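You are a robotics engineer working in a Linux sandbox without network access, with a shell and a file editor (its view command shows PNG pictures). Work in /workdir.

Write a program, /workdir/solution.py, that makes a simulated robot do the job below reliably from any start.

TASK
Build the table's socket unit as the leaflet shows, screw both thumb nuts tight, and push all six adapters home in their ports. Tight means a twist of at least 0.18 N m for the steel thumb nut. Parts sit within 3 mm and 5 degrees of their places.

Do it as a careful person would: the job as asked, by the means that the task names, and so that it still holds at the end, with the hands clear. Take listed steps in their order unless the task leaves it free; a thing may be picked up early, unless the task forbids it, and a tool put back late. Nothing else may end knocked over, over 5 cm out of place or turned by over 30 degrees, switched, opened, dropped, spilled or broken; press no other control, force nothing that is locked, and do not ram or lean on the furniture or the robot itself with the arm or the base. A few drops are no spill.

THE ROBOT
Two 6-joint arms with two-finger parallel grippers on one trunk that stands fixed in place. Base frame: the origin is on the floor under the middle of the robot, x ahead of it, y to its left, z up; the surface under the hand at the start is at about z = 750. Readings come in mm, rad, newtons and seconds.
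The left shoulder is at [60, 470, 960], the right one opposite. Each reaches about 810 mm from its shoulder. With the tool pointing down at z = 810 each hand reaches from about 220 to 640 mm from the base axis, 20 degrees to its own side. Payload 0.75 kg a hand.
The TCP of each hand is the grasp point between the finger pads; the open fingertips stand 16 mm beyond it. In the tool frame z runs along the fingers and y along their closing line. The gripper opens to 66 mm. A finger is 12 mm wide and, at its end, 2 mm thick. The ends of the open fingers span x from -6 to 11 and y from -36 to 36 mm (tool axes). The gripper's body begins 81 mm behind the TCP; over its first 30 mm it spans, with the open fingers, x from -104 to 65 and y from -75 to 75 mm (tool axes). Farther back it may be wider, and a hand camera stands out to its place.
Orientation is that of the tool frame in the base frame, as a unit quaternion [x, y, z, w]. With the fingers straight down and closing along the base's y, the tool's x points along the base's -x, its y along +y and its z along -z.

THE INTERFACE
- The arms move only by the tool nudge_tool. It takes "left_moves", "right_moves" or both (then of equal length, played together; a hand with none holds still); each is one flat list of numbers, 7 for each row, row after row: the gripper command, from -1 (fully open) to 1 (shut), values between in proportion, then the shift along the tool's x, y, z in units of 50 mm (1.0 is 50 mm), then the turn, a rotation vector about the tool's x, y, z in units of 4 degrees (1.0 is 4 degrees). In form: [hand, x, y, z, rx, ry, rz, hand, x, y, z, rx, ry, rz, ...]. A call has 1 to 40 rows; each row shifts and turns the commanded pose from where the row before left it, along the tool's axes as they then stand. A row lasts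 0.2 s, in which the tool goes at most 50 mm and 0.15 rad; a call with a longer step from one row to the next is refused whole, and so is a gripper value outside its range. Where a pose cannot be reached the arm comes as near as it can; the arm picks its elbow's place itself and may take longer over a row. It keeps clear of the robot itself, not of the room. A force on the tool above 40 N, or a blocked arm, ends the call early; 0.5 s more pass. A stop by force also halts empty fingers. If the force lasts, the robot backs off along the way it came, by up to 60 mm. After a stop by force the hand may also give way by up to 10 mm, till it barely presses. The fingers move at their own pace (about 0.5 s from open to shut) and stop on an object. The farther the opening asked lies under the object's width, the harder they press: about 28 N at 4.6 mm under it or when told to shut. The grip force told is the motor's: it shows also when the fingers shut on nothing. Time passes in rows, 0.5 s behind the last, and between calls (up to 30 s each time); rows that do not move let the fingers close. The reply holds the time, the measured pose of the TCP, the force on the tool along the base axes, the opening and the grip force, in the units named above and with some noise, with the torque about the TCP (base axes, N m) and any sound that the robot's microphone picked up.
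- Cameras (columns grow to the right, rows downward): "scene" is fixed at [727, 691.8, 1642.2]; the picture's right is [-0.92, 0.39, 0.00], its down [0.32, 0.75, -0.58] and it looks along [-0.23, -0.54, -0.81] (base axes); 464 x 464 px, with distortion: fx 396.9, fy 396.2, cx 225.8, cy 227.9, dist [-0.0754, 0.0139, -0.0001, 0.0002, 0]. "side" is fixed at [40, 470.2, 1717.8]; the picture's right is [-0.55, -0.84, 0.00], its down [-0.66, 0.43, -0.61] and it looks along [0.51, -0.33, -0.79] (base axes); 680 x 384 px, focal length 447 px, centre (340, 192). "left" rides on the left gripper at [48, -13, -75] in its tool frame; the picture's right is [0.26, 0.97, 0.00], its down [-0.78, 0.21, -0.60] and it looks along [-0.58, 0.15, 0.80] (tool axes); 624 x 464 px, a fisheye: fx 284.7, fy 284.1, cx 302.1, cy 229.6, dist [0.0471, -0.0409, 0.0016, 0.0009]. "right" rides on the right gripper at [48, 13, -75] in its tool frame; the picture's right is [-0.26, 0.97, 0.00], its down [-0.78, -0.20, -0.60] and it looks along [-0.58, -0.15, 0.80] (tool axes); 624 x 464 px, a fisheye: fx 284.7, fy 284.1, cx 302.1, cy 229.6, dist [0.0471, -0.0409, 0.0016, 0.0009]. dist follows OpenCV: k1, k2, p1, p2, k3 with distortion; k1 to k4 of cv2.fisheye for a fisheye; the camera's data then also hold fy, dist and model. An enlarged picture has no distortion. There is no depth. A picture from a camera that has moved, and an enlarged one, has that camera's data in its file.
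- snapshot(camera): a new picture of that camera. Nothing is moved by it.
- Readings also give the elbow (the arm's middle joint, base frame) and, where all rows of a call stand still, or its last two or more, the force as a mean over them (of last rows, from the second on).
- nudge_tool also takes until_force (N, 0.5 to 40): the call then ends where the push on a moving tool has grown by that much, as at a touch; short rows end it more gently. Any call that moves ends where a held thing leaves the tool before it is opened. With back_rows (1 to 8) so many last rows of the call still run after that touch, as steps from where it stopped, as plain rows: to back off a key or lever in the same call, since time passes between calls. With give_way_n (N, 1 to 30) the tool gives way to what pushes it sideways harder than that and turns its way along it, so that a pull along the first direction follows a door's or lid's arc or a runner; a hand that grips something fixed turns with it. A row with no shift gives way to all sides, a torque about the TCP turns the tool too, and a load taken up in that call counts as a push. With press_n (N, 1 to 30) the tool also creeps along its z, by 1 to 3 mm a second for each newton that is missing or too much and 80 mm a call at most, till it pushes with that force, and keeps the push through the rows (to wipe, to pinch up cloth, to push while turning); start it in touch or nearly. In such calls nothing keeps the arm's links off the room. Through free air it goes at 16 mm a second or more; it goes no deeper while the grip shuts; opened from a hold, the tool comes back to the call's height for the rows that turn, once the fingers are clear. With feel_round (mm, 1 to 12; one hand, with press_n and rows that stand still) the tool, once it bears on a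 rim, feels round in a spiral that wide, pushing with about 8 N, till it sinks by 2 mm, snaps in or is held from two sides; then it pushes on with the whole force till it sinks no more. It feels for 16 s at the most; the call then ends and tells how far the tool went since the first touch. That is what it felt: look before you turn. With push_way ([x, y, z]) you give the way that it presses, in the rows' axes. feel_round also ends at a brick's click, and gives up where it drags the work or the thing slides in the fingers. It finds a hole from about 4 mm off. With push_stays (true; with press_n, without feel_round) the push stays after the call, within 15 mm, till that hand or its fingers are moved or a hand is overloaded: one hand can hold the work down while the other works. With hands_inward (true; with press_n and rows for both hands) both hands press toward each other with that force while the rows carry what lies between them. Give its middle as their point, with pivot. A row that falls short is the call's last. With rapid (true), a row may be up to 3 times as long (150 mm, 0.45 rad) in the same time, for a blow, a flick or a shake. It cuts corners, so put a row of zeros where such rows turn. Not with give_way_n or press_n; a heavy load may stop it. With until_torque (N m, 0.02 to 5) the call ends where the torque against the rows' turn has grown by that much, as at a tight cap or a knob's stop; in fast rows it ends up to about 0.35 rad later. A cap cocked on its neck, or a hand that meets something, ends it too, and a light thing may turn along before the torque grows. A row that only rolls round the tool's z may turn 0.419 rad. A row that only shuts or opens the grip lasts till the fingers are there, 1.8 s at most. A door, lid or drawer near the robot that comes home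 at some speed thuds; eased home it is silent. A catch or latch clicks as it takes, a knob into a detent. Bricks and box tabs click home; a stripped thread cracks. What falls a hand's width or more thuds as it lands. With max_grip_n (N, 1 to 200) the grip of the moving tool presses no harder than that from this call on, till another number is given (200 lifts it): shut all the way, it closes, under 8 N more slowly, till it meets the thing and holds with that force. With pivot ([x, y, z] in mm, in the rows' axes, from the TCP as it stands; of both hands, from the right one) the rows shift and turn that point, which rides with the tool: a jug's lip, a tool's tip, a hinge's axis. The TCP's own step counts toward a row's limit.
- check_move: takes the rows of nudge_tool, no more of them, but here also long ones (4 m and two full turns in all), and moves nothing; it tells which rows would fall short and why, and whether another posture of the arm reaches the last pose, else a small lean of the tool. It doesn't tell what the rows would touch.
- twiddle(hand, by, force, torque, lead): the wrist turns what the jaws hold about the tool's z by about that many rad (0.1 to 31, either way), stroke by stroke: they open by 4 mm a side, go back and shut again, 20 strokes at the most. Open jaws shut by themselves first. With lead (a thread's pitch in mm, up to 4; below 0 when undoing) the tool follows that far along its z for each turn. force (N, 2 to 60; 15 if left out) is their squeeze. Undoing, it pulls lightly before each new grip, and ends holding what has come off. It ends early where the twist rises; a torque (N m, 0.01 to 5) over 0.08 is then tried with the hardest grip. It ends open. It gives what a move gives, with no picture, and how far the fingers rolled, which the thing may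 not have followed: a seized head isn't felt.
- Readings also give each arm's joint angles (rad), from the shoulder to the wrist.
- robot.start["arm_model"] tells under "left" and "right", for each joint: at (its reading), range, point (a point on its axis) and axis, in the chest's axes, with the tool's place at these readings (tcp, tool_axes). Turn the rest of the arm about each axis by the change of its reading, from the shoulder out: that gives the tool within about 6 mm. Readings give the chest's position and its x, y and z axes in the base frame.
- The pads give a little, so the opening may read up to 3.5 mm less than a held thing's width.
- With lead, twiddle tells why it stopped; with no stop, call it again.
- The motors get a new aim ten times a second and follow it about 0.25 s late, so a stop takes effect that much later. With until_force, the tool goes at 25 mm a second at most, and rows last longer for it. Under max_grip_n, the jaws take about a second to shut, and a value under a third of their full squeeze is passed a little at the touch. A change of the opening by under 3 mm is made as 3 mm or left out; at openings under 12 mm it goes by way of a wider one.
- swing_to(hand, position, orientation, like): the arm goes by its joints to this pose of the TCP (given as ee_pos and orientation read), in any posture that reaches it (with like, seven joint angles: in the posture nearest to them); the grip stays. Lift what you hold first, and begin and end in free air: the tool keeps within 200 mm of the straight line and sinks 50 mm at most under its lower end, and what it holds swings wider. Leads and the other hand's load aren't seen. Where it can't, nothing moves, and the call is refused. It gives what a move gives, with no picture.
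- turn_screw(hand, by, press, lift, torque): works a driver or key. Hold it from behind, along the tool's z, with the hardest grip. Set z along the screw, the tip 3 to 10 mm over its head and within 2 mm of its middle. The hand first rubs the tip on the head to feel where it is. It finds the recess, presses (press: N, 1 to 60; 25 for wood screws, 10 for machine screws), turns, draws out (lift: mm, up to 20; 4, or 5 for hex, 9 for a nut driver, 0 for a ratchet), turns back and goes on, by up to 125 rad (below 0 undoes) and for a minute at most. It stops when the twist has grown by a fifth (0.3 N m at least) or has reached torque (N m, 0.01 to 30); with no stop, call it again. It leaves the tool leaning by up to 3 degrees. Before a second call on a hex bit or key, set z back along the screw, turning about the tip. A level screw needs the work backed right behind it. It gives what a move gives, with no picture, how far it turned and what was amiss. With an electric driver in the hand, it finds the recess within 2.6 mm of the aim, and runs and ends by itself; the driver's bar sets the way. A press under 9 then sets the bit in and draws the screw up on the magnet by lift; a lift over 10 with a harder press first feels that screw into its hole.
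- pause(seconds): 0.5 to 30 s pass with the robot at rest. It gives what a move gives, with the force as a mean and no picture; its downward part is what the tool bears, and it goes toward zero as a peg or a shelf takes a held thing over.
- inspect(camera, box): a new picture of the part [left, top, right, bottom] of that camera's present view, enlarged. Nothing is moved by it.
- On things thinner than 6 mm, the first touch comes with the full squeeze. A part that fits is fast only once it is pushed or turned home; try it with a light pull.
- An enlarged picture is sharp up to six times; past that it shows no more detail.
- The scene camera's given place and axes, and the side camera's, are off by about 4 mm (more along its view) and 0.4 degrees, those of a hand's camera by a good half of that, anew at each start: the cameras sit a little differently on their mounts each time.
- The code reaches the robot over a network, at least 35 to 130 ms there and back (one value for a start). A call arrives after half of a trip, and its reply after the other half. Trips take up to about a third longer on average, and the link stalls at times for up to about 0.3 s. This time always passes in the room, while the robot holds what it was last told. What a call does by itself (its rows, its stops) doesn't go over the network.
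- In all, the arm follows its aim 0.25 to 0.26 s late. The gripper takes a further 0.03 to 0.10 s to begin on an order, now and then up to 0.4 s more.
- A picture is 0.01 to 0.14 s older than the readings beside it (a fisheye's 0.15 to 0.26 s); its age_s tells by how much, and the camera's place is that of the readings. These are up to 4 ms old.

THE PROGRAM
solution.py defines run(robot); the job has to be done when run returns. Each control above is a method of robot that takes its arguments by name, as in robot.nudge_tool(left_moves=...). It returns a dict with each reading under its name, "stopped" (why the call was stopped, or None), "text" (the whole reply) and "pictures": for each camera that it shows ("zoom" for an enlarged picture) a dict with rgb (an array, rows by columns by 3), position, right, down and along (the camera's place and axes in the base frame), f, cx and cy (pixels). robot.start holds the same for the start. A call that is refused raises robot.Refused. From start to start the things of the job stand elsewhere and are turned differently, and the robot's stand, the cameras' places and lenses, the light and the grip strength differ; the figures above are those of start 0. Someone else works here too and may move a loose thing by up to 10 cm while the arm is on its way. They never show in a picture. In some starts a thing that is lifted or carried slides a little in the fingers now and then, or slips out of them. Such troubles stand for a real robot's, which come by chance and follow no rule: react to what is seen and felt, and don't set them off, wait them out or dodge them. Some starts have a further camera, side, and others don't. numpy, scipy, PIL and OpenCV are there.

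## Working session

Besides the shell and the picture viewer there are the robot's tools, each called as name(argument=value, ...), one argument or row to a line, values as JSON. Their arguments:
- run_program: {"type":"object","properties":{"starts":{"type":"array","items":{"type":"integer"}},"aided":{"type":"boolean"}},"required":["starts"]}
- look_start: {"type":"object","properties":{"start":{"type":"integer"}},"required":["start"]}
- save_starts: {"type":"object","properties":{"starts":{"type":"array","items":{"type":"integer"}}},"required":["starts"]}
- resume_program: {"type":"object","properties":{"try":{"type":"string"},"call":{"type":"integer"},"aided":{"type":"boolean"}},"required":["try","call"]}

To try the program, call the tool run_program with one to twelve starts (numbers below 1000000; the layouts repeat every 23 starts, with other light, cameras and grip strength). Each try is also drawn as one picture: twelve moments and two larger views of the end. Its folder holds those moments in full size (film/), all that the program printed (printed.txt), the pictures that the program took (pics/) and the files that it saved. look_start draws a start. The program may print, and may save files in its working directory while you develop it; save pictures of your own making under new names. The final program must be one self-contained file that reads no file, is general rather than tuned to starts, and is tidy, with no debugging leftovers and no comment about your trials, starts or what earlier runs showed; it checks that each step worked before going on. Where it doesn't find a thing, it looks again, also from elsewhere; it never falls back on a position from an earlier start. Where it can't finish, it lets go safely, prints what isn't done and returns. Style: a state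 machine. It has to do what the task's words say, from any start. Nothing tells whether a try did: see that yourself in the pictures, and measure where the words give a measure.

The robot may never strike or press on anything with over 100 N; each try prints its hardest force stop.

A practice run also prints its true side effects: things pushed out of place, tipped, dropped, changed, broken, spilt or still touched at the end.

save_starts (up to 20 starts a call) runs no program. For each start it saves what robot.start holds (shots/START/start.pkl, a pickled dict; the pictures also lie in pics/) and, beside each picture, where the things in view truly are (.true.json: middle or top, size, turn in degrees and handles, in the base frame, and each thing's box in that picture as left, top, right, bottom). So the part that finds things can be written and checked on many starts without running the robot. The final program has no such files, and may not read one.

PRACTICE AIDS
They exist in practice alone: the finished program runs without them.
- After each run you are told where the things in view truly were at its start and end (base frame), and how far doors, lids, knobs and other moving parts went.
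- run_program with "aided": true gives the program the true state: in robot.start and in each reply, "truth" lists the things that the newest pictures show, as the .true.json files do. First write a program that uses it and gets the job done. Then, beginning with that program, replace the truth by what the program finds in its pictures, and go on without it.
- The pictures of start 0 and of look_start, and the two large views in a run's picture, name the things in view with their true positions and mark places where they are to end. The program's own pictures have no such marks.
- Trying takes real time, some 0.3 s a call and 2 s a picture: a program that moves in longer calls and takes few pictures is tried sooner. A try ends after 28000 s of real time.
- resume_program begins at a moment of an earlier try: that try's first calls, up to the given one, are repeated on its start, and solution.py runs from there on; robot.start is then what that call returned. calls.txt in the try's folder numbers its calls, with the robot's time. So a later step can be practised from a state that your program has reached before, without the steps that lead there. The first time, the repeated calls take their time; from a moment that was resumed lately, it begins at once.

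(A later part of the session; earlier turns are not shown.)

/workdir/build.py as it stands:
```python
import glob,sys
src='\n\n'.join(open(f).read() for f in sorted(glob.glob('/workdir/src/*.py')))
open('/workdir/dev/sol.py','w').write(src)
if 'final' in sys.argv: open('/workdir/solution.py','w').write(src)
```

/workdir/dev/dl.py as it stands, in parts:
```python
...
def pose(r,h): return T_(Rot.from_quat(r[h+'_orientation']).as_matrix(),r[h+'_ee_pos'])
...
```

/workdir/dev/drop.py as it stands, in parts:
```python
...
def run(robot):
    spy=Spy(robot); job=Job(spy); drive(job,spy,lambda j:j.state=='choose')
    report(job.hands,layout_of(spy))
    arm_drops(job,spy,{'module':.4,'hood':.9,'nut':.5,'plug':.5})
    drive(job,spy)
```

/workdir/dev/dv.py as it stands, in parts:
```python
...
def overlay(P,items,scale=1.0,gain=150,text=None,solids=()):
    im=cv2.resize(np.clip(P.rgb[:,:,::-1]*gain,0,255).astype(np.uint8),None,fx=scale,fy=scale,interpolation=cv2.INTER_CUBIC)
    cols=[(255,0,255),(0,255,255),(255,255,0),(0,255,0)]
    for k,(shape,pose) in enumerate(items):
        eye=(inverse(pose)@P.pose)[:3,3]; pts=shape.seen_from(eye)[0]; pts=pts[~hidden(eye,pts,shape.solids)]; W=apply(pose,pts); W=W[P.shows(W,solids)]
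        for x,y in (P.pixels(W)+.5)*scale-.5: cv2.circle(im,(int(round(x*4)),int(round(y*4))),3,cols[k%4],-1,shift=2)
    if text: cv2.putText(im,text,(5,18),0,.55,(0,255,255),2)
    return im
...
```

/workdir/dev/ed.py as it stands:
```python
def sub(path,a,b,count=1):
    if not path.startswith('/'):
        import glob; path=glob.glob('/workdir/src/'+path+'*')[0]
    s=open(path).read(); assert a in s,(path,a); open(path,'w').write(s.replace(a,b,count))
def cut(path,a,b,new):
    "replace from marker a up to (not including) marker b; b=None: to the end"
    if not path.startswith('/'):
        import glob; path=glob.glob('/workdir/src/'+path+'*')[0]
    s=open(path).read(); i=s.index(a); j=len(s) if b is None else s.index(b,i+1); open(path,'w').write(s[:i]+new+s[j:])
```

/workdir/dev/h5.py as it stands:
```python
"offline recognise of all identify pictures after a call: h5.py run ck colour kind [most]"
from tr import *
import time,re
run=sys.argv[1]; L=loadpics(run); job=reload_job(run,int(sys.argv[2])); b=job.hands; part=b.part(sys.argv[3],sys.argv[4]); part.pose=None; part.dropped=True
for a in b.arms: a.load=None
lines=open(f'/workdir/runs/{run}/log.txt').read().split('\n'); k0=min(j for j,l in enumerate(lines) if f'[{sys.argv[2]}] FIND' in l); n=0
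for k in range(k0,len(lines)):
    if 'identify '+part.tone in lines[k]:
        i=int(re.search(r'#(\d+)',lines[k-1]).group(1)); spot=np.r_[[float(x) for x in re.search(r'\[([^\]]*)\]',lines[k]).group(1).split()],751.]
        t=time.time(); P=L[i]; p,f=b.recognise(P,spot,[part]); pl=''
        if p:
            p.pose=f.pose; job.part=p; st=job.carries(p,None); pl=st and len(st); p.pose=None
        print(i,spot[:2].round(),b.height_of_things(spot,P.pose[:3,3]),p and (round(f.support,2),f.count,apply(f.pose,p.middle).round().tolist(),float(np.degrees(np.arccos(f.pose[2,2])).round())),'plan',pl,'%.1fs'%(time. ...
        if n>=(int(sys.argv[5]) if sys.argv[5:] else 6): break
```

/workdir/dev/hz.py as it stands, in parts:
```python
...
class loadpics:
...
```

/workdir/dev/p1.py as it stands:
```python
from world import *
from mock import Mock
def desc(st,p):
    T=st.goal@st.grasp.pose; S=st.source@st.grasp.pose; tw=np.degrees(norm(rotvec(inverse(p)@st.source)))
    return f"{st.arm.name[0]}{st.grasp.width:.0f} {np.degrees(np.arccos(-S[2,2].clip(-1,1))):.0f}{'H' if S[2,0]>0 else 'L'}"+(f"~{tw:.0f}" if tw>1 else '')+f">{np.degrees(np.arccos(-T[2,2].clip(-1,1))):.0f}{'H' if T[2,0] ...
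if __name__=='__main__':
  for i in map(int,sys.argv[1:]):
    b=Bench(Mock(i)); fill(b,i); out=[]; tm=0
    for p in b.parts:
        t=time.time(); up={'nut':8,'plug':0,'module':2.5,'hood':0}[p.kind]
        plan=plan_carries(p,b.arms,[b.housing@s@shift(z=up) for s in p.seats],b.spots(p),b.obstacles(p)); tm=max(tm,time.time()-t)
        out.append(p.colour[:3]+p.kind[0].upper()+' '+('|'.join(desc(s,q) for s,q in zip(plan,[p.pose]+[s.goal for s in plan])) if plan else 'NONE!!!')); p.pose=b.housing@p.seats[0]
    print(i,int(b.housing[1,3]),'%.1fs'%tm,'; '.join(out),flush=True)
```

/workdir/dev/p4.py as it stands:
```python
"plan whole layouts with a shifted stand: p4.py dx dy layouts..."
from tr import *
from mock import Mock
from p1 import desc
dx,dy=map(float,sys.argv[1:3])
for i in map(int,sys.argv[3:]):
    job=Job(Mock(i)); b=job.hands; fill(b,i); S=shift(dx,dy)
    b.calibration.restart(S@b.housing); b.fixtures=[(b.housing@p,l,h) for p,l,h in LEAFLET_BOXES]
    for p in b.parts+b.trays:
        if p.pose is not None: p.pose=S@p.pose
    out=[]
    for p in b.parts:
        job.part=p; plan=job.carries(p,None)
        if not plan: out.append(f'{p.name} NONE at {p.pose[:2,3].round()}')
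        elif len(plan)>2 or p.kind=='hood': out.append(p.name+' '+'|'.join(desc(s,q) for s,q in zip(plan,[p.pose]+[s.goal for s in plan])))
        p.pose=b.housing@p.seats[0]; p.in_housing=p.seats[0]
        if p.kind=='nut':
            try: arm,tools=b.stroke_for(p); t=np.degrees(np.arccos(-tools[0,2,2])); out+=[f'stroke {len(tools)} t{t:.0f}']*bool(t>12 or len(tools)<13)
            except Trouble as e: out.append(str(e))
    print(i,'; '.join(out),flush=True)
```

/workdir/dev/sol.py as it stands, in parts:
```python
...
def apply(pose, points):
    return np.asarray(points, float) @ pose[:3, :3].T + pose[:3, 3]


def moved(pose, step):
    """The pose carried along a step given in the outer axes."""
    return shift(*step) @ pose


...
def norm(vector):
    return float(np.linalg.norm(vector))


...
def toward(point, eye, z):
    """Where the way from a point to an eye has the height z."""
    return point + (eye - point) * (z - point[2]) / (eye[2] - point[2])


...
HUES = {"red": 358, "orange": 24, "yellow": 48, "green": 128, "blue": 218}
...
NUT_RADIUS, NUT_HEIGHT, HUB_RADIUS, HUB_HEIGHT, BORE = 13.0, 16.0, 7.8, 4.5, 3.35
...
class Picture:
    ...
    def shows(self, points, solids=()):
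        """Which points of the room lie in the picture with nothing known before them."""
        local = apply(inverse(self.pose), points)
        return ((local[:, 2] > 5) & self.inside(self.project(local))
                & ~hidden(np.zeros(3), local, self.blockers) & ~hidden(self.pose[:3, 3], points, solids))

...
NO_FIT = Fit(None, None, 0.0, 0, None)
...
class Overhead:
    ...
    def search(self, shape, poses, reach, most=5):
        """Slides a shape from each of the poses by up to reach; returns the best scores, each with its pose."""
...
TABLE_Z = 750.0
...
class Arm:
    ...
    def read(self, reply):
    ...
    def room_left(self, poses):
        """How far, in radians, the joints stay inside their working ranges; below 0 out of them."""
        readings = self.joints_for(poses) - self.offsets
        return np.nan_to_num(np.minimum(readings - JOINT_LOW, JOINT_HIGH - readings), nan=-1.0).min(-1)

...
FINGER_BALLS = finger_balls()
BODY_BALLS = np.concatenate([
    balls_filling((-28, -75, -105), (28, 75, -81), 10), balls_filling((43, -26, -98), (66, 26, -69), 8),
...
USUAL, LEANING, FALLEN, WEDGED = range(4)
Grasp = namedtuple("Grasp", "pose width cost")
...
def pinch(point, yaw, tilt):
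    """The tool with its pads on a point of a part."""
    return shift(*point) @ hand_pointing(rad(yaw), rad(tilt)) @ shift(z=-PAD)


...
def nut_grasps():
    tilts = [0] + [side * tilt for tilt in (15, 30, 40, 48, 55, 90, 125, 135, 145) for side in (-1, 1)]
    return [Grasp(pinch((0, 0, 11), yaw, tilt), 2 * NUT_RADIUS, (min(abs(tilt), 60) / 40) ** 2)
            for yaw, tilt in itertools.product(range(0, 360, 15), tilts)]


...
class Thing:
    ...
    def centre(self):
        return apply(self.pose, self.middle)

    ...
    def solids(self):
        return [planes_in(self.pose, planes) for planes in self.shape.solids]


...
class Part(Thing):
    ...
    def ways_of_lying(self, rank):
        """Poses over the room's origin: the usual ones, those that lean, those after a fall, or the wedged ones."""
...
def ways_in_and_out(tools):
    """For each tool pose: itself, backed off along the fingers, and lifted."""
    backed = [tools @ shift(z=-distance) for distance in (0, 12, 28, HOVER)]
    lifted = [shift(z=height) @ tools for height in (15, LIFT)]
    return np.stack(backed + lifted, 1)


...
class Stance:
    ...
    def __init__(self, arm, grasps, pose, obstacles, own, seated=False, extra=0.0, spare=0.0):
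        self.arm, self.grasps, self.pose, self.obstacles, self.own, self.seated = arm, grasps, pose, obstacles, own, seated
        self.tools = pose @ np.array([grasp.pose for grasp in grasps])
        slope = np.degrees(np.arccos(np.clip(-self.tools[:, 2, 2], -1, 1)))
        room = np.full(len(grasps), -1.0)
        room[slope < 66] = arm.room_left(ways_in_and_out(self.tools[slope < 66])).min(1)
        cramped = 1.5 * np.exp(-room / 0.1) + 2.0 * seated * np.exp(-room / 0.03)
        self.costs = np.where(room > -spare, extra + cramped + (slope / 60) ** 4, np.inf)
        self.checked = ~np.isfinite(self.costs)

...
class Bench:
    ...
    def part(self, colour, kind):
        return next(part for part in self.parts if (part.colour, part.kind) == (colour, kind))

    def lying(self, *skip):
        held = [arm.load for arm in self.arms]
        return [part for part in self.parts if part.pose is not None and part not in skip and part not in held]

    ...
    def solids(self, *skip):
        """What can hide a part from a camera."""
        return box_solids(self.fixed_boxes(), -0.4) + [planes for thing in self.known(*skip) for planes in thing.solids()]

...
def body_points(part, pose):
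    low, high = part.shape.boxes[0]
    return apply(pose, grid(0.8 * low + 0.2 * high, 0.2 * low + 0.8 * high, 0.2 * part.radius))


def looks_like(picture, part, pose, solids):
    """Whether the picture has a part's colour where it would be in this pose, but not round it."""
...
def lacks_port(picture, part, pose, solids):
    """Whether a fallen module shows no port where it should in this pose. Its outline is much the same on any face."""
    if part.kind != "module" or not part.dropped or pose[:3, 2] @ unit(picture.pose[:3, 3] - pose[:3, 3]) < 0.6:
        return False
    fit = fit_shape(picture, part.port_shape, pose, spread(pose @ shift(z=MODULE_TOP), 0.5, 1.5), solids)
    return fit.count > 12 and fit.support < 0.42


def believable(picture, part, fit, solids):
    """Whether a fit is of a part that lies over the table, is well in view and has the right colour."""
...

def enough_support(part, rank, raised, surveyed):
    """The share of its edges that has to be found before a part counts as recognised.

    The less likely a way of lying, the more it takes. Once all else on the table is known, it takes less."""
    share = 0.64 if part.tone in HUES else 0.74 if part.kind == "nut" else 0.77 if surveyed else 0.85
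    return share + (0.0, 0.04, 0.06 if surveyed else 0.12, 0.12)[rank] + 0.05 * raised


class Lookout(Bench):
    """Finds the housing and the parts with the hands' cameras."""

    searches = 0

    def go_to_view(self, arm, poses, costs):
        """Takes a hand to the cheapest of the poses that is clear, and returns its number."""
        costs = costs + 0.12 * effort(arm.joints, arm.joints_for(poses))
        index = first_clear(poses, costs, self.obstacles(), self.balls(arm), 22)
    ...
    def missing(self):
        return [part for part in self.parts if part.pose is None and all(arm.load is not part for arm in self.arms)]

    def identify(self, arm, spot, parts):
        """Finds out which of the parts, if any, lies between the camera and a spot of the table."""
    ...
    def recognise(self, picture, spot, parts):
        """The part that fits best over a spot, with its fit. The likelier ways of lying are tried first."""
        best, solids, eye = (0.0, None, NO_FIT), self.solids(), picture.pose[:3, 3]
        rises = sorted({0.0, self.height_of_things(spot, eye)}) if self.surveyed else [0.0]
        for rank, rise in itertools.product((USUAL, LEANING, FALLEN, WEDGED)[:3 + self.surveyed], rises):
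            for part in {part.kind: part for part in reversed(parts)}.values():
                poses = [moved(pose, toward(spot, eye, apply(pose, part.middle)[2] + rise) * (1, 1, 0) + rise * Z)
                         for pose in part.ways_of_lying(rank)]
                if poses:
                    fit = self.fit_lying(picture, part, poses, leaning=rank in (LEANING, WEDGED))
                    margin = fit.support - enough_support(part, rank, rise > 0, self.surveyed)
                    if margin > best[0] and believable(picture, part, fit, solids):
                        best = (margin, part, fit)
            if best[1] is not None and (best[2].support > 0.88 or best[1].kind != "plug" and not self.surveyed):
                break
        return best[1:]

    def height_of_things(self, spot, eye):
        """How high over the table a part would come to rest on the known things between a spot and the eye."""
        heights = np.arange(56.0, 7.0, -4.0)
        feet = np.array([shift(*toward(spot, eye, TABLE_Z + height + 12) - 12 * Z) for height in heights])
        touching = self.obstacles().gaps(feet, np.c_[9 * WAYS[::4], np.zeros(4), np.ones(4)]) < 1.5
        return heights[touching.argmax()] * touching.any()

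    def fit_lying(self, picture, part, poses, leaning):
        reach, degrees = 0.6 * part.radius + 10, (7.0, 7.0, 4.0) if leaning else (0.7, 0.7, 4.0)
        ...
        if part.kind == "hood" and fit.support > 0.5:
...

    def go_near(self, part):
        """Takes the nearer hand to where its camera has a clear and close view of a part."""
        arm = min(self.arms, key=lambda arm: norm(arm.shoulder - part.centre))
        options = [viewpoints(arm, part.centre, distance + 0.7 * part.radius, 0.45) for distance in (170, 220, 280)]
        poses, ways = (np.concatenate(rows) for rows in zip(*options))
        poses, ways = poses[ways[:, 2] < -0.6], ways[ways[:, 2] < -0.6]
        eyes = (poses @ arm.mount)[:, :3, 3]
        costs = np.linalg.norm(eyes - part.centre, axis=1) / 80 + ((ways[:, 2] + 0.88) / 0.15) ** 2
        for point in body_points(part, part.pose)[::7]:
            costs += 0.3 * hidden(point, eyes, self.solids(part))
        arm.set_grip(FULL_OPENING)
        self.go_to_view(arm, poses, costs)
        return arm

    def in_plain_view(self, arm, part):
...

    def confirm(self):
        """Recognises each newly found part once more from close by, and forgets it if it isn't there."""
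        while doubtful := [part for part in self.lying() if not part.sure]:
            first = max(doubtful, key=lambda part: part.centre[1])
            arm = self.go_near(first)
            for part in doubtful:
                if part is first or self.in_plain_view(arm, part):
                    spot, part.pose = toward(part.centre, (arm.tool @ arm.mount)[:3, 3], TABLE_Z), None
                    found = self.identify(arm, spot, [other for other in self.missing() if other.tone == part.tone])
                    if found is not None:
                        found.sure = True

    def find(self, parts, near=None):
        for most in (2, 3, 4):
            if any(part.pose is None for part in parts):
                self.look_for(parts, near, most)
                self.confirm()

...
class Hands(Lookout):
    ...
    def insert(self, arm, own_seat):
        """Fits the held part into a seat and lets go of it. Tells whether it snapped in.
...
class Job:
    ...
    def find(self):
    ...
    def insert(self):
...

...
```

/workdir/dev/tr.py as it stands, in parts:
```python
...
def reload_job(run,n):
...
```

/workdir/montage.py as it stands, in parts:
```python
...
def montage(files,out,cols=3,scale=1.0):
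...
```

```bash
cd /workdir/dev && cat > h6.py <<'E'
"per-rank supports: h6.py run ck colour kind pics.."
from tr import *
from dv import overlay
from montage import montage
import re
ims=[]
for a in sys.argv[1:]:
    run,ck,colour,kind,idx=a.split(':'); run='039_start'+run if len(run)==3 else run
    L=loadpics(run); job=reload_job(run,int(ck)); b=job.hands; part=b.part(colour,kind); part.pose=None; part.dropped=True
    for x in b.arms: x.load=None
    lines=open(f'/workdir/runs/{run}/log.txt').read().split('\n')
    for i in idx.split(','):
        k=max(j for j,l in enumerate(lines) if f'#{i} ' in l); spot=np.r_[[float(x) for x in re.search(r'\[([^\]]*)\]',lines[k+1]).group(1).split()],751.]
        P=L[int(i)]; eye=P.pose[:3,3]; out=[]; best=NO_FIT
        for rank,rise in itertools.product(range(4),sorted({0.,b.height_of_things(spot,eye)})):
            poses=[moved(pose,toward(spot,eye,apply(pose,part.middle)[2]+rise)*(1,1,0)+rise*Z) for pose in part.ways_of_lying(rank)]
            if poses:
                f=b.fit_lying(P,part,poses,rank in(1,3)); ok=believable(P,part,f,b.solids()); out.append(f"r{rank}+{rise:.0f}:{f.support:.2f}/{f.count} t{np.degrees(np.arccos(f.pose[2,2].clip(-1,1))):.0f}{'' if ok else ' X'};")
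                if f.support>best.support: best=f
        print(run,i,*out); ims.append(overlay(P,[(part.shape,best.pose)]))
montage(ims,'/workdir/v/m.png',4,.62)
E
python3 h6.py 200:273:green:module:112,113 201:263:green:module:117,119 204:419:orange:module:171,173 207:230:blue:module:109,107
```

```text
039_start200 112 r0+0:0.39/133 t2 X; r2+0:0.65/143 t90; r3+0:0.45/92 t70;
039_start200 113 r0+0:0.43/118 t1; r2+0:0.65/130 t90; r3+0:0.44/143 t21 X;
039_start201 117 r0+0:0.64/122 t0; r2+0:0.79/123 t90 X; r3+0:0.67/121 t127 X;
039_start201 119 r0+0:0.74/85 t8 X; r2+0:0.72/83 t90; r3+0:0.69/98 t22;
039_start204 171 r0+0:0.72/112 t4; r2+0:0.82/57 t180 X; r3+0:0.83/88 t74;
039_start204 173 r0+0:0.68/116 t7; r2+0:0.65/99 t178 X; r3+0:0.71/119 t20;
039_start207 109 r0+0:0.66/68 t13; r0+20:0.59/117 t1; r2+0:0.69/39 t180; r2+20:0.73/59 t178; r3+0:0.70/56 t47; r3+20:0.75/38 t139;
039_start207 107 r0+0:0.45/85 t0; r0+8:0.47/83 t1 X; r2+0:0.54/82 t90; r2+8:0.56/80 t94; r3+0:0.61/85 t114; r3+8:0.61/86 t112;
```

View /workdir/v/m.png

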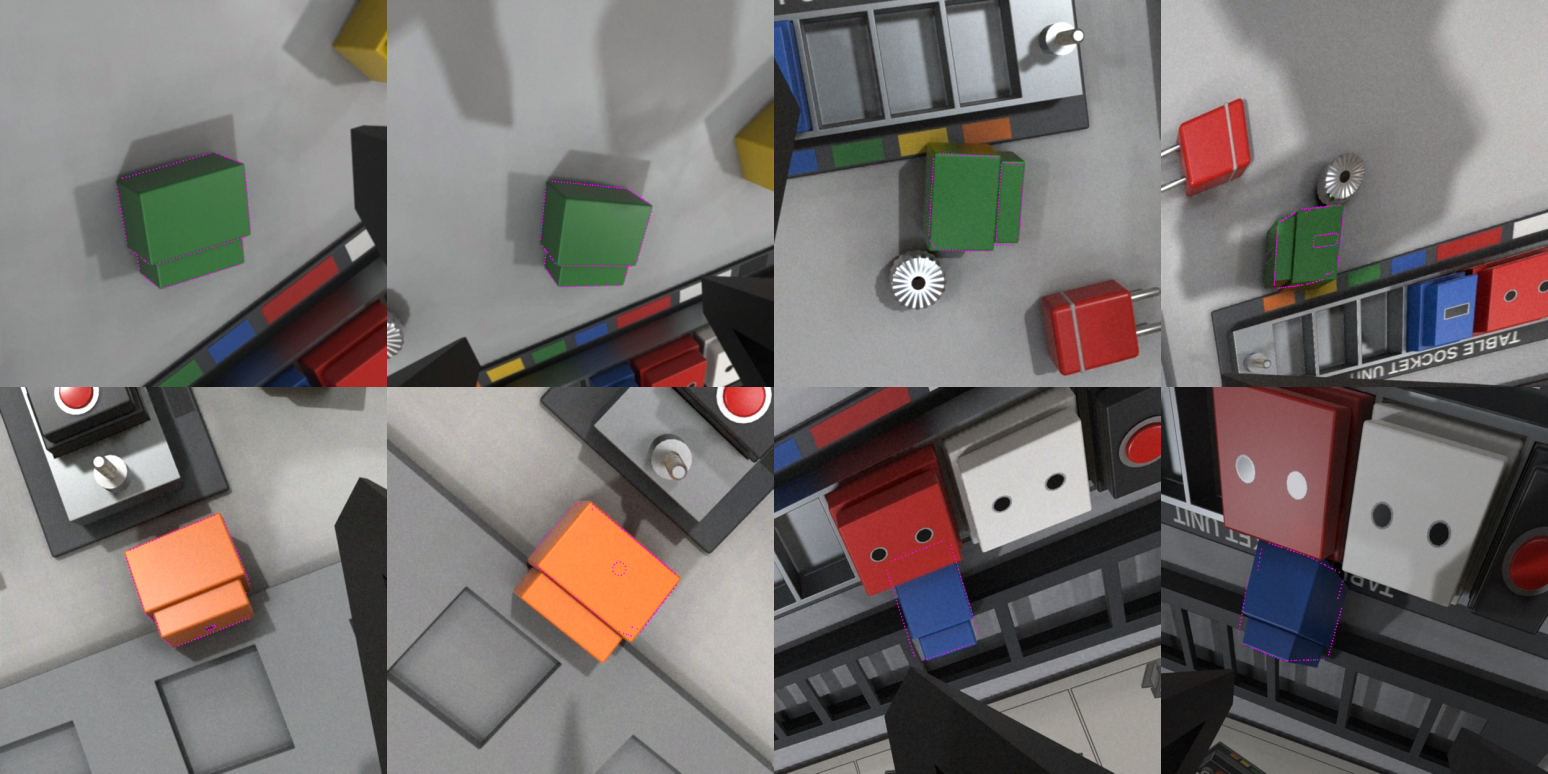

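```bash
cd /workdir/dev && cat > e52.py <<'E'
from ed import *
sub('75','return fit.count > 12 and fit.support < 0.42','return fit.count > 6 and fit.support < 0.42')
cut('75','def enough_support','class Lookout','''def enough_support(part, rank, raised, surveyed):
    """The share of its edges that has to be found before a part counts as recognised.

    The less likely a way of lying, the more it takes. Once all else on the table is known, it takes less."""
    if part.dropped and part.tone in HUES:
        return (0.62, 0.62, 0.62, 0.68)[rank] + 0.04 * raised
    share = 0.64 if part.tone in HUES else 0.74 if part.kind == "nut" else 0.77 if surveyed else 0.85
    return share + (0.0, 0.04, 0.06 if surveyed else 0.12, 0.1)[rank] + 0.05 * raised


''')
sub('75','''                    margin = fit.support - enough_support(part, rank, rise > 0, self.surveyed)
''','''                    scanty = 0.004 * max(75 - fit.count, 0) * (part.kind == "module" and rank != USUAL)
                    margin = fit.support - scanty - enough_support(part, rank, rise > 0, self.surveyed)
''')
E
python3 e52.py && cd .. && python3 build.py && cd dev && cat > /tmp/t.py <<'E'
import sys; sys.path.insert(0,'/workdir/dev')
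from tr import *
run='039_start201'; L=loadpics(run); job=reload_job(run,263); b=job.hands; part=b.part('green','module'); part.pose=None; part.dropped=True
P=L[117]; spot=np.array([442,-94,751.]); eye=P.pose[:3,3]
poses=[moved(pose,toward(spot,eye,apply(pose,part.middle)[2])*(1,1,0)) for pose in part.ways_of_lying(2)]
f=b.fit_lying(P,part,poses,False); s=b.solids()
print(apply(f.pose,part.middle),P.shows(body_points(part,f.pose),s).mean(),apply(f.pose,part.corners)[:,2].min(),looks_like(P,part,f.pose,s),lacks_port(P,part,f.pose,s),eye)
E
python3 /tmp/t.py
```

```text
[438.73 -95.61 747.07] 1.0 731.9645876864168 True False [ 507.88  -48.33 1063.18]
```

```bash
cd /workdir/dev && (python3 h5.py 039_start207 230 blue module 8; python3 h5.py 039_start204 419 orange module 3;  python3 h5.py 039_start201 263 green module 4;python3 h5.py 039_start200 273 green module 6; python3 h5.py 039_start203 240 blue module 4 ) | sed 's/TRUE.*module/T/' > /tmp/b.txt & cd /workdir/dev; timeout 500 python3 cov.py 8 0 nut:up nut:front nut:down > /tmp/a.txt; wait; cat /tmp/b.txt /tmp/a.txt
```

```text
102 [575.  87.] 12.0 (0.81, 58, [555.0, 84.0, 778.0], 138.0) plan 2 5.9s T [563.0, 77.0, 785.0] y-90.0 t58
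104 [571.  99.] 12.0 (0.83, 65, [560.0, 84.0, 775.0], 60.0) plan 2 3.4s T [563.0, 77.0, 785.0] y-90.0 t58
106 [564.  95.] 0.0 (0.73, 68, [563.0, 93.0, 765.0], 69.0) plan 2 7.7s T [563.0, 77.0, 785.0] y-90.0 t58
107 [571.  92.] 8.0 None plan  1.8s T [563.0, 77.0, 785.0] y-90.0 t58
109 [594.  78.] 20.0 (0.66, 68, [561.0, 78.0, 777.0], 13.0) plan 1 2.7s T [563.0, 77.0, 785.0] y-90.0 t58
110 [566.  72.] 0.0 (0.86, 77, [560.0, 79.0, 777.0], 58.0) plan 2 2.3s T [563.0, 77.0, 785.0] y-90.0 t58
112 [588.  69.] 20.0 (0.84, 83, [555.0, 80.0, 786.0], 57.0) plan 2 3.1s T [563.0, 77.0, 785.0] y-90.0 t58
113 [486.  35.] 24.0 None plan  1.4s T [514.0, 72.0, 779.0] y90.0 t0
171 [504. 144.] 0.0 (0.83, 88, [503.0, 147.0, 771.0], 74.0) plan 2 1.3s T [500.0, 147.0, 769.0] y-89.0 t72
173 [498. 151.] 0.0 None plan  0.9s T [500.0, 147.0, 769.0] y-89.0 t72
175 [494. 135.] 0.0 (0.92, 120, [504.0, 146.0, 771.0], 73.0) plan 2 1.2s T [500.0, 147.0, 769.0] y-89.0 t72
115 [448. -87.] 0.0 (0.83, 89, [446.0, -88.0, 765.0], 105.0) plan 2 5.3s T [449.0, -97.0, 766.0] y-180.0 t91
117 [442. -94.] 0.0 (0.64, 122, [449.0, -89.0, 769.0], 0.0) plan 1 1.2s T [449.0, -97.0, 766.0] y-180.0 t91
119 [443. -82.] 0.0 (0.72, 83, [447.0, -90.0, 765.0], 90.0) plan 1 1.5s T [449.0, -97.0, 766.0] y-180.0 t91
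123 [442. -67.] 0.0 (0.83, 111, [451.0, -96.0, 772.0], 91.0) plan 1 1.1s T [449.0, -97.0, 766.0] y-180.0 t91
109 [412. -17.] 0.0 (0.86, 126, [413.0, -10.0, 766.0], 90.0) plan 2 3.0s T [408.0, -11.0, 763.0] y-41.0 t90
110 [412.  -1.] 0.0 (0.71, 106, [413.0, -12.0, 766.0], 89.0) plan 2 3.1s T [408.0, -11.0, 763.0] y-41.0 t90
112 [421.  -5.] 0.0 (0.65, 143, [411.0, -11.0, 768.0], 90.0) plan 2 3.0s T [408.0, -11.0, 763.0] y-41.0 t90
113 [421.  -5.] 0.0 (0.65, 130, [412.0, -12.0, 765.0], 90.0) plan 2 3.1s T [408.0, -11.0, 763.0] y-41.0 t90
115 [412.  -1.] 0.0 (0.94, 75, [413.0, -12.0, 766.0], 90.0) plan 2 2.7s T [408.0, -11.0, 763.0] y-41.0 t90
116 [416.  -3.] 0.0 (0.79, 128, [413.0, -11.0, 766.0], 90.0) plan 2 3.2s T [408.0, -11.0, 763.0] y-41.0 t90
96 [581.  73.] 52.0 (0.78, 91, [561.0, 65.0, 778.0], 45.0) plan 2 4.5s T [515.0, 71.0, 779.0] y90.0 t0
98 [562.  77.] 0.0 (0.88, 120, [561.0, 63.0, 777.0], 47.0) plan 1 3.4s T [561.0, 61.0, 773.0] y180.0 t47
100 [572.  66.] 0.0 (0.89, 98, [562.0, 65.0, 776.0], 50.0) plan 1 1.3s T [561.0, 61.0, 773.0] y180.0 t47
101 [564.  55.] 0.0 (0.71, 119, [560.0, 67.0, 779.0], 52.0) plan None 5.7s T [561.0, 61.0, 773.0] y180.0 t47
nut:up 8/8 steps [8] max 3.3s
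nut:front 8/8 steps [6 2] max 16.6s
```

```bash
cd /workdir/dev && cat > e53.py <<'E'
from ed import *
sub('55','[Grasp(pinch((0, 0, 11), yaw, tilt), 2 * NUT_RADIUS,','[Grasp(pinch((0, 0, 11 if abs(tilt) <= 90 else 6.3), yaw, tilt), 2 * NUT_RADIUS,')
sub('60','''        room = np.full(len(grasps), -1.0)
        room[slope < 66] = arm.room_left(ways_in_and_out(self.tools[slope < 66])).min(1)
''','''        tips = self.tools[:, 2, :3] @ FINGERTIPS[:, :3].T + self.tools[:, 2, 3:] - FINGERTIPS[:, 3]
        likely = (slope < 66) & (tips.min(1) > TABLE_Z + 0.6 - 1.5 * seated)
        room = np.full(len(grasps), -1.0)
        room[likely] = arm.room_left(ways_in_and_out(self.tools[likely])).min(1)
''')
sub('50','''BODY_BALLS =''','''FINGERTIPS = FINGER_BALLS[FINGER_BALLS[:, 2] > 10]
BODY_BALLS =''')
sub('75','''        for point in body_points(part, part.pose)[::7]:''','''        costs += 2.0 * part.dropped * (np.linalg.norm(eyes - (arm.tool @ arm.mount)[:3, 3], axis=1) < 100)
        for point in body_points(part, part.pose)[::7]:''')
cut('75','    def confirm(self):','    def find(self','''    def confirm(self):
        """Recognises each newly found part once more from close by, and forgets it if it isn't there.

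        A part that fell is looked at till two views in a row agree on how it lies, four times at the most."""
        views = 0
        while doubtful := [part for part in self.lying() if not part.sure]:
            first = max(doubtful, key=lambda part: part.centre[1])
            arm, views = self.go_near(first), views + 1
            for part in doubtful:
                if part is first or self.in_plain_view(arm, part):
                    up, spot = part.pose[2, :3], toward(part.centre, (arm.tool @ arm.mount)[:3, 3], TABLE_Z)
                    part.pose = None
                    found = self.identify(arm, spot, [other for other in self.missing() if other.tone == part.tone])
                    if found is not None:
                        found.sure = not found.dropped or views > 3 or abs(found.pose[2, 2] - up[2]) < 0.25

''')
E
python3 e53.py && cd .. && python3 build.py && cd dev && (timeout 550 python3 cov.py 12 0 nut:down nut:front small:front > /tmp/a.txt &  timeout 550 python3 cov.py 24 0 narrow:left narrow:front wide:left wide:front narrow:down > /tmp/b.txt; wait); cat /tmp/a.txt /tmp/b.txt
```

```text
nut:down 12/12 steps [ 0 12] max 41.1s
nut:front 12/12 steps [8 4] max 16.0s
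small:front 12/12 steps [10  2] max 8.3s
narrow:left 22/24 steps [10 12] max 7.3s 12:bla(806,219,764)Rn 15:yel(806,305,764)R
narrow:front 22/24 steps [10 12] max 7.6s 12:bla(806,219,771)Rn 15:yel(806,305,771)R
wide:left 24/24 steps [18  6] max 5.7s
wide:front 24/24 steps [ 8 16] max 7.2s
narrow:down 21/24 steps [ 0 21] max 19.7s 7:blu(331,34,771)Pn 12:bla(806,219,771)Rn 15:yel(806,305,771)R
```

```bash
cd /workdir/dev && (python3 p4.py 15 0 0 1 2 3 4 5 6 7 8 9 10 11 > /tmp/a.txt & python3 p4.py 12 8 12 13 14 15 16 17 18 19 20 21 22 > /tmp/b.txt; wait); cat /tmp/a.txt /tmp/b.txt | cut -c1-170
```

```text
0 grey hood l9 22H~10>20H|l59 25L>25L
1 grey hood r9 18L~18>0L|r59 15H>15H; stroke 9 t20
2 grey hood l9 22H~10>20H|l59 15H>15H; stroke 9 t20
3 grey hood l9 31H~10>30H|r59 35L>35L
4 grey hood r9 27H~25>10H|r59 30L>30L; stroke 7 t30
5 grey hood l9 27L~18>20L|l59 35L>35L
6 grey hood l9 27L~18>20L|l59 35L>35L
7 grey hood l9 27L~18>20L|l59 35L>35L
8 grey hood l9 27H~10>25H|l59 35L>35L
9 grey hood r9 31H~10>30H|r59 15H>15H; stroke 9 t20
10 grey hood l9 27L~18>20L|l59 35L>35L
11 grey hood l9 27L~18>20L|l59 35L>35L
12 grey hood l9 22H~10>20H|l59 10H>10H; stroke 9 t20
13 grey hood l9 27H~10>25H|l59 35L>35L
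14 grey hood l9 27L~18>20L|l59 25L>25L; stroke 7 t30
15 grey hood r9 18L~18>0L|r59 25H>25H
16 grey hood l9 27H~10>25H|l59 35L>35L
17 grey hood l9 27H~10>25H|l59 35L>35L
18 grey hood l9 22H~10>20H|l59 35L>35L
19 grey hood l9 27H~10>25H|l59 35L>35L
20 grey hood r9 21H~18>10H|r59 25H>25H
21 grey hood l9 27H~10>25H|l59 35L>35L
22 grey hood l9 27H~10>25H|l59 35L>35L
```

```bash
cd /workdir && sed -i "s/{'module':.4,'hood':.9,'nut':.5,'plug':.5}/{'module':.55,'hood':.7,'nut':.7,'plug':.55}/" dev/drop.py && cp dev/drop.py solution.py && cp -r src /tmp/src_1700
```

```text
(no output)
```

run_program(
  starts=[210,211,212,213,214,215,216,217],
  aided=true,
)

```text
start 210: the program ran to its end; ended at 2785 s after 1678 calls; force stops 11, the hardest at 43 N; side effects: none; picture: runs/040_start210/film.png
truly, at the start (base frame, mm): switch module middle [689.0, 311.0, 772.0], turned -43.0 degrees; mains module middle [420.0, 345.0, 776.0], turned -90.0 degrees; mains module middle [756.0, 264.0, 771.0], turned 98.0 degrees; data module middle [600.0, 360.0, 776.0], turned -90.0 degrees; video module middle [687.0, 417.0, 771.0], turned -165.0 degrees; network module middle [389.0, 79.0, 771.0], turned 11.0 degrees; audio module middle [600.0, 305.0, 776.0], turned -90.0 degrees; socket hood middle [612.0, -12.0, 760.0], turned -88.0 degrees; charger middle [729.0, -301.0, 761.0], turned -171.0 degrees; charger middle [393.0, -160.0, 761.0], turned -177.0 degrees; memory stick middle [504.0, -258.0, 790.0], turned -91.0 degrees; video receiver middle [558.0, -349.0, 795.0], turned -91.0 degrees; network adapter middle [608.0, -350.0, 788.0], turned -91.0 degrees; audio receiver middle [559.0, -259.0, 786.0], turned -91.0 degrees; steel thumb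 nut middle [420.0, -94.0, 758.0], turned -42.0 degrees; steel thumb nut middle [423.0, -342.0, 766.0], turned -91.0 degrees
truly, at the end (base frame, mm): switch module middle [441.0, 56.0, 772.0], turned 117.0 degrees; mains module middle [515.0, 70.0, 779.0], turned 90.0 degrees; mains module middle [515.0, 22.0, 779.0], turned 90.0 degrees; data module middle [515.0, -18.0, 779.0], turned -90.0 degrees; video module middle [515.0, -49.0, 779.0], turned 90.0 degrees; network module middle [515.0, -80.0, 779.0], turned 90.0 degrees; audio module middle [515.0, -111.0, 779.0], turned -90.0 degrees; socket hood middle [618.0, -35.0, 760.0], turned -84.0 degrees; charger middle [515.0, 70.0, 812.0], turned 90.0 degrees; charger middle [515.0, 22.0, 812.0], turned 90.0 degrees; memory stick middle [515.0, -18.0, 815.0], turned -90.0 degrees; video receiver middle [515.0, -49.0, 820.0], turned -90.0 degrees; network adapter middle [515.0, -80.0, 813.0], turned -90.0 degrees; audio receiver middle [515.0, -111.0, 811.0], turned -90.0 degrees; steel thumb nut middle [420.0, -94.0, 758.0], turned -42.0 degrees; steel thumb nut middle [422.0, -342.0, 766.0], turned -91.0 degrees

start 211: the program ran to its end; ended at 2390 s after 1430 calls; force stops 0; side effects: su white plug on the floor; picture: runs/040_start211/film.png
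truly, at the start (base frame, mm): switch module middle [472.0, 45.0, 772.0], turned -88.0 degrees; mains module middle [470.0, 245.0, 776.0], turned -90.0 degrees; mains module middle [593.0, 317.0, 771.0], turned 93.0 degrees; data module middle [650.0, 260.0, 776.0], turned -90.0 degrees; video module middle [470.0, 150.0, 776.0], turned -90.0 degrees; network module middle [493.0, 318.0, 771.0], turned -14.0 degrees; audio module middle [650.0, 205.0, 776.0], turned -90.0 degrees; socket hood middle [669.0, -75.0, 760.0], turned -89.0 degrees; charger middle [435.0, -506.0, 761.0], turned 12.0 degrees; charger middle [423.0, -313.0, 766.0], turned -2.0 degrees; memory stick middle [550.0, -355.0, 790.0], turned -90.0 degrees; video receiver middle [605.0, -445.0, 795.0], turned -90.0 degrees; network adapter middle [655.0, -445.0, 788.0], turned -90.0 degrees; audio receiver middle [605.0, -355.0, 786.0], turned -90.0 degrees; steel thumb nut middle [428.0, -245.0, 758.0], turned 147.0 degrees; steel thumb nut middle [470.0, -440.0, 766.0], turned -90.0 degrees
truly, at the end (base frame, mm): switch module middle [564.0, 10.0, 780.0], turned -90.0 degrees; mains module middle [564.0, -30.0, 779.0], turned -90.0 degrees; mains module middle [565.0, -78.0, 779.0], turned 90.0 degrees; data module middle [565.0, -118.0, 779.0], turned -90.0 degrees; video module middle [565.0, -149.0, 779.0], turned -90.0 degrees; network module middle [564.0, -180.0, 779.0], turned -90.0 degrees; audio module middle [564.0, -211.0, 779.0], turned -90.0 degrees; socket hood middle [565.0, -100.0, 783.0], turned -90.0 degrees; charger middle [251.0, -545.0, 11.0], turned -142.0 degrees; charger middle [565.0, -78.0, 812.0], turned 90.0 degrees; memory stick middle [565.0, -118.0,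 815.0], turned -90.0 degrees; video receiver middle [565.0, -148.0, 821.0], turned 90.0 degrees; network adapter middle [564.0, -180.0, 814.0], turned -90.0 degrees; audio receiver middle [564.0, -211.0, 811.0], turned -90.0 degrees; steel thumb nut middle [564.0, -242.0, 807.0], turned -75.0 degrees; steel thumb nut middle [565.0, 42.0, 807.0], turned -47.0 degrees

start 212: the program ran to its end; ended at 1885 s after 1114 calls; force stops 0; side effects: none; picture: runs/040_start212/film.png
truly, at the start (base frame, mm): switch module middle [388.0, 52.0, 772.0], turned 61.0 degrees; mains module middle [420.0, 345.0, 776.0], turned -90.0 degrees; mains module middle [510.0, 255.0, 776.0], turned -90.0 degrees; data module middle [600.0, 360.0, 776.0], turned -90.0 degrees; video module middle [404.0, -40.0, 771.0], turned -166.0 degrees; network module middle [724.0, 264.0, 771.0], turned -38.0 degrees; audio module middle [600.0, 305.0, 776.0], turned -90.0 degrees; socket hood middle [618.0, 0.0, 760.0], turned -89.0 degrees; charger middle [562.0, -176.0, 771.0], turned -179.0 degrees; charger middle [401.0, -145.0, 761.0], turned -161.0 degrees; memory stick middle [505.0, -262.0, 790.0], turned -95.0 degrees; video receiver middle [552.0, -356.0, 795.0], turned -95.0 degrees; network adapter middle [602.0, -360.0, 788.0], turned -95.0 degrees; audio receiver middle [560.0, -266.0, 786.0], turned -95.0 degrees; steel thumb nut middle [392.0, -253.0, 766.0], turned -109.0 degrees; steel thumb nut middle [418.0, -340.0, 766.0], turned -95.0 degrees
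truly, at the end (base frame, mm): switch module middle [515.0, 110.0, 780.0], turned 90.0 degrees; mains module middle [515.0, 71.0, 779.0], turned 90.0 degrees; mains module middle [515.0, 22.0, 779.0], turned -91.0 degrees; data module middle [666.0, 173.0, 771.0], turned -102.0 degrees; video module middle [515.0, -49.0, 779.0], turned -90.0 degrees; network module middle [515.0, -79.0, 779.0], turned 90.0 degrees; audio module middle [515.0, -111.0, 779.0], turned -90.0 degrees; socket hood middle [614.0, 68.0, 766.0], turned -87.0 degrees; charger middle [515.0, 71.0, 812.0], turned 90.0 degrees; charger middle [515.0, 22.0, 812.0], turned 89.0 degrees; memory stick middle [504.0, -262.0, 790.0], turned -95.0 degrees; video receiver middle [515.0, -50.0, 821.0], turned 89.0 degrees; network adapter middle [515.0, -80.0, 813.0], turned -90.0 degrees; audio receiver middle [514.0, -111.0, 811.0], turned -90.0 degrees; steel thumb nut middle [392.0, -253.0, 766.0], turned -109.0 degrees; steel thumb nut middle [418.0, -340.0, 766.0], turned -95.0 degrees

start 213: the program ran to its end; ended at 2360 s after 1406 calls; force stops 0; side effects: none; picture: runs/040_start213/film.png
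truly, at the start (base frame, mm): switch module middle [755.0, 321.0, 772.0], turned 166.0 degrees; mains module middle [420.0, 345.0, 776.0], turned -90.0 degrees; mains module middle [510.0, 255.0, 776.0], turned -90.0 degrees; data module middle [600.0, 360.0, 776.0], turned -90.0 degrees; video module middle [373.0, 48.0, 771.0], turned -65.0 degrees; network module middle [771.0, 384.0, 771.0], turned -100.0 degrees; audio module middle [600.0, 305.0, 776.0], turned -90.0 degrees; socket hood middle [615.0, 0.0, 760.0], turned -90.0 degrees; charger middle [431.0, -60.0, 761.0], turned 76.0 degrees; charger middle [424.0, -166.0, 761.0], turned 158.0 degrees; memory stick middle [501.0, -269.0, 790.0], turned -86.0 degrees; video receiver middle [562.0, -355.0, 795.0], turned -86.0 degrees; network adapter middle [612.0, -352.0, 788.0], turned -86.0 degrees; audio receiver middle [556.0, -265.0, 786.0], turned -86.0 degrees; steel thumb nut middle [682.0, -321.0, 758.0], turned 105.0 degrees; steel thumb nut middle [427.0, -360.0, 766.0], turned -86.0 degrees
truly, at the end (base frame, mm): switch module middle [515.0, 110.0, 780.0], turned -90.0 degrees; mains module middle [515.0, 71.0, 779.0], turned 90.0 degrees; mains module middle [514.0, 22.0, 779.0], turned -90.0 degrees; data module middle [515.0, -18.0, 779.0], turned -90.0 degrees; video module middle [514.0, -49.0, 779.0], turned -90.0 degrees; network module middle [514.0, -80.0, 779.0], turned 90.0 degrees; audio module middle [514.0, -111.0, 779.0], turned -90.0 degrees; socket hood middle [515.0, 0.0, 783.0], turned -90.0 degrees; charger middle [515.0, 71.0, 812.0], turned 90.0 degrees; charger middle [514.0, 22.0, 812.0], turned 90.0 degrees; memory stick middle [515.0, -18.0, 815.0], turned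 -90.0 degrees; video receiver middle [299.0, -233.0, 755.0], turned 1.0 degrees; network adapter middle [514.0, -80.0, 813.0], turned -90.0 degrees; audio receiver middle [514.0, -111.0, 811.0], turned -90.0 degrees; steel thumb nut middle [514.0, -143.0, 807.0], turned 17.0 degrees; steel thumb nut middle [189.0, -149.0, 763.0], turned 13.0 degrees

start 214: the program ran to its end; ended at 2484 s after 1391 calls; force stops 1, the hardest at 40 N; side effects: none; picture: runs/040_start214/film.png
truly, at the start (base frame, mm): switch module middle [724.0, 253.0, 772.0], turned -34.0 degrees; mains module middle [420.0, 345.0, 776.0], turned -90.0 degrees; mains module middle [510.0, 255.0, 776.0], turned -90.0 degrees; data module middle [600.0, 360.0, 776.0], turned -90.0 degrees; video module middle [370.0, 68.0, 771.0], turned -85.0 degrees; network module middle [724.0, 390.0, 771.0], turned 54.0 degrees; audio module middle [600.0, 305.0, 776.0], turned -90.0 degrees; socket hood middle [610.0, -1.0, 760.0], turned -91.0 degrees; charger middle [579.0, -183.0, 767.0], turned -178.0 degrees; charger middle [744.0, -365.0, 761.0], turned -17.0 degrees; memory stick middle [500.0, -255.0, 790.0], turned -90.0 degrees; video receiver middle [555.0, -345.0, 795.0], turned -90.0 degrees; network adapter middle [605.0, -345.0, 788.0], turned -90.0 degrees; audio receiver middle [555.0, -255.0, 786.0], turned -90.0 degrees; steel thumb nut middle [725.0, -273.0, 758.0], turned 92.0 degrees; steel thumb nut middle [420.0, -340.0, 766.0], turned -90.0 degrees
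truly, at the end (base frame, mm): switch module middle [514.0, 111.0, 780.0], turned 90.0 degrees; mains module middle [515.0, 72.0, 779.0], turned 90.0 degrees; mains module middle [515.0, 23.0, 779.0], turned 90.0 degrees; data module middle [515.0, -18.0, 779.0], turned -90.0 degrees; video module middle [515.0, -48.0, 779.0], turned -90.0 degrees; network module middle [515.0, -79.0, 779.0], turned 90.0 degrees; audio module middle [515.0, -110.0, 779.0], turned 90.0 degrees; socket hood middle [300.0, -308.0, 760.0], turned 89.0 degrees; charger middle [515.0, 72.0, 812.0], turned 90.0 degrees; charger middle [515.0, 23.0, 812.0], turned 90.0 degrees; memory stick middle [515.0, -18.0, 815.0], turned -90.0 degrees; video receiver middle [516.0, -48.0, 821.0], turned -89.0 degrees; network adapter middle [515.0, -80.0, 813.0], turned -90.0 degrees; audio receiver middle [515.0, -110.0, 811.0], turned -91.0 degrees; steel thumb nut middle [725.0, -273.0, 758.0], turned 92.0 degrees; steel thumb nut middle [415.0, -339.0, 766.0], turned -91.0 degrees

start 215: the program ran to its end; ended at 1941 s after 1109 calls; force stops 0; side effects: su data on the floor; picture: runs/040_start215/film.png
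truly, at the start (base frame, mm): switch module middle [721.0, 353.0, 772.0], turned -127.0 degrees; mains module middle [420.0, 345.0, 776.0], turned -90.0 degrees; mains module middle [401.0, 161.0, 771.0], turned -161.0 degrees; data module middle [600.0, 360.0, 776.0], turned -90.0 degrees; video module middle [385.0, 424.0, 771.0], turned -101.0 degrees; network module middle [388.0, 25.0, 771.0], turned 135.0 degrees; audio module middle [600.0, 305.0, 776.0], turned -90.0 degrees; socket hood middle [616.0, 11.0, 760.0], turned -88.0 degrees; charger middle [686.0, -272.0, 761.0], turned 128.0 degrees; charger middle [440.0, -411.0, 764.0], turned -120.0 degrees; memory stick middle [476.0, -245.0, 790.0], turned -86.0 degrees; video receiver middle [538.0, -331.0, 795.0], turned -86.0 degrees; network adapter middle [588.0, -328.0, 788.0], turned -86.0 degrees; audio receiver middle [531.0, -241.0, 786.0], turned -86.0 degrees; steel thumb nut middle [384.0, -33.0, 758.0], turned 2.0 degrees; steel thumb nut middle [403.0, -336.0, 766.0], turned -86.0 degrees
truly, at the end (base frame, mm): switch module middle [515.0, 110.0, 780.0], turned -90.0 degrees; mains module middle [515.0, 71.0, 779.0], turned 90.0 degrees; mains module middle [515.0, 22.0, 779.0], turned 90.0 degrees; data module middle [347.0, 537.0, 22.0], turned 125.0 degrees; video module middle [515.0, -49.0, 779.0], turned -90.0 degrees; network module middle [514.0, -80.0, 779.0], turned 90.0 degrees; audio module middle [515.0, -110.0, 779.0], turned -90.0 degrees; socket hood middle [515.0, 0.0, 783.0], turned -90.0 degrees; charger middle [515.0, 71.0, 812.0], turned 90.0 degrees; charger middle [515.0, 22.0, 812.0], turned 90.0 degrees; memory stick middle [475.0, -245.0, 790.0], turned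 -85.0 degrees; video receiver middle [515.0, -49.0, 820.0], turned -90.0 degrees; network adapter middle [514.0, -80.0, 813.0], turned -90.0 degrees; audio receiver middle [515.0, -110.0, 811.0], turned -90.0 degrees; steel thumb nut middle [515.0, -142.0, 807.0], turned -161.0 degrees; steel thumb nut middle [515.0, 142.0, 807.0], turned -96.0 degrees

start 216: the program ran to its end; ended at 1671 s after 1081 calls; force stops 0; side effects: none; picture: runs/040_start216/film.png
truly, at the start (base frame, mm): switch module middle [419.0, -31.0, 772.0], turned 102.0 degrees; mains module middle [420.0, 245.0, 776.0], turned -90.0 degrees; mains module middle [510.0, 155.0, 776.0], turned -90.0 degrees; data module middle [600.0, 260.0, 776.0], turned -90.0 degrees; video module middle [420.0, 150.0, 776.0], turned -90.0 degrees; network module middle [587.0, 315.0, 771.0], turned -108.0 degrees; audio module middle [600.0, 205.0, 776.0], turned -90.0 degrees; socket hood middle [615.0, -100.0, 760.0], turned -90.0 degrees; charger middle [381.0, -322.0, 770.0], turned -103.0 degrees; charger middle [377.0, -211.0, 761.0], turned -131.0 degrees; memory stick middle [495.0, -364.0, 790.0], turned -90.0 degrees; video receiver middle [550.0, -454.0, 795.0], turned -90.0 degrees; network adapter middle [600.0, -454.0, 788.0], turned -90.0 degrees; audio receiver middle [550.0, -364.0, 786.0], turned -90.0 degrees; steel thumb nut middle [518.0, -301.0, 758.0], turned 5.0 degrees; steel thumb nut middle [415.0, -449.0, 766.0], turned -90.0 degrees
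truly, at the end (base frame, mm): switch module middle [514.0, 10.0, 780.0], turned 90.0 degrees; mains module middle [514.0, -29.0, 779.0], turned -90.0 degrees; mains module middle [515.0, -78.0, 779.0], turned -90.0 degrees; data module middle [515.0, -118.0, 779.0], turned -90.0 degrees; video module middle [515.0, -149.0, 779.0], turned -90.0 degrees; network module middle [515.0, -180.0, 779.0], turned -90.0 degrees; audio module middle [514.0, -211.0, 779.0], turned -90.0 degrees; socket hood middle [515.0, -100.0, 783.0], turned -90.0 degrees; charger middle [514.0, -29.0, 811.0], turned 90.0 degrees; charger middle [515.0, -79.0, 812.0], turned -90.0 degrees; memory stick middle [515.0, -118.0, 815.0], turned 91.0 degrees; video receiver middle [515.0, -149.0, 820.0], turned -90.0 degrees; network adapter middle [515.0, -180.0, 813.0], turned 91.0 degrees; audio receiver middle [514.0, -211.0, 811.0], turned -90.0 degrees; steel thumb nut middle [515.0, 42.0, 807.0], turned 62.0 degrees; steel thumb nut middle [515.0, -242.0, 807.0], turned 177.0 degrees

start 217: the program ran to its end; ended at 2589 s after 1407 calls; force stops 0; side effects: su video on the floor; picture: runs/040_start217/film.png
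truly, at the start (base frame, mm): switch module middle [406.0, 38.0, 772.0], turned -167.0 degrees; mains module middle [430.0, 356.0, 776.0], turned -99.0 degrees; mains module middle [505.0, 253.0, 776.0], turned -99.0 degrees; data module middle [610.0, 344.0, 776.0], turned -99.0 degrees; video module middle [659.0, 403.0, 771.0], turned -154.0 degrees; network module middle [772.0, 282.0, 771.0], turned 85.0 degrees; audio module middle [602.0, 289.0, 776.0], turned -99.0 degrees; socket hood middle [623.0, 10.0, 760.0], turned -90.0 degrees; charger middle [450.0, -417.0, 764.0], turned -151.0 degrees; charger middle [378.0, -259.0, 768.0], turned -100.0 degrees; memory stick middle [497.0, -259.0, 790.0], turned -92.0 degrees; video receiver middle [549.0, -351.0, 795.0], turned -92.0 degrees; network adapter middle [599.0, -352.0, 788.0], turned -92.0 degrees; audio receiver middle [552.0, -261.0, 786.0], turned -92.0 degrees; steel thumb nut middle [431.0, -31.0, 758.0], turned 115.0 degrees; steel thumb nut middle [415.0, -342.0, 766.0], turned -92.0 degrees
truly, at the end (base frame, mm): switch module middle [515.0, 110.0, 780.0], turned 90.0 degrees; mains module middle [515.0, 71.0, 779.0], turned -90.0 degrees; mains module middle [515.0, 22.0, 779.0], turned -90.0 degrees; data module middle [515.0, -18.0, 779.0], turned -90.0 degrees; video module middle [859.0, 1200.0, 21.0], turned -87.0 degrees; network module middle [514.0, -80.0, 779.0], turned -90.0 degrees; audio module middle [515.0, -111.0, 779.0], turned -90.0 degrees; socket hood middle [286.0, 109.0, 760.0], turned -90.0 degrees; charger middle [515.0, 71.0, 812.0], turned 90.0 degrees; charger middle [515.0, 22.0, 812.0], turned 90.0 degrees; memory stick middle [515.0, -18.0, 815.0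], turned -91.0 degrees; video receiver middle [551.0, -351.0, 795.0], turned -91.0 degrees; network adapter middle [514.0, -80.0, 813.0], turned -90.0 degrees; audio receiver middle [515.0, -111.0, 811.0], turned -90.0 degrees; steel thumb nut middle [431.0, -31.0, 758.0], turned 115.0 degrees; steel thumb nut middle [416.0, -342.0, 766.0], turned -91.0 degrees
```

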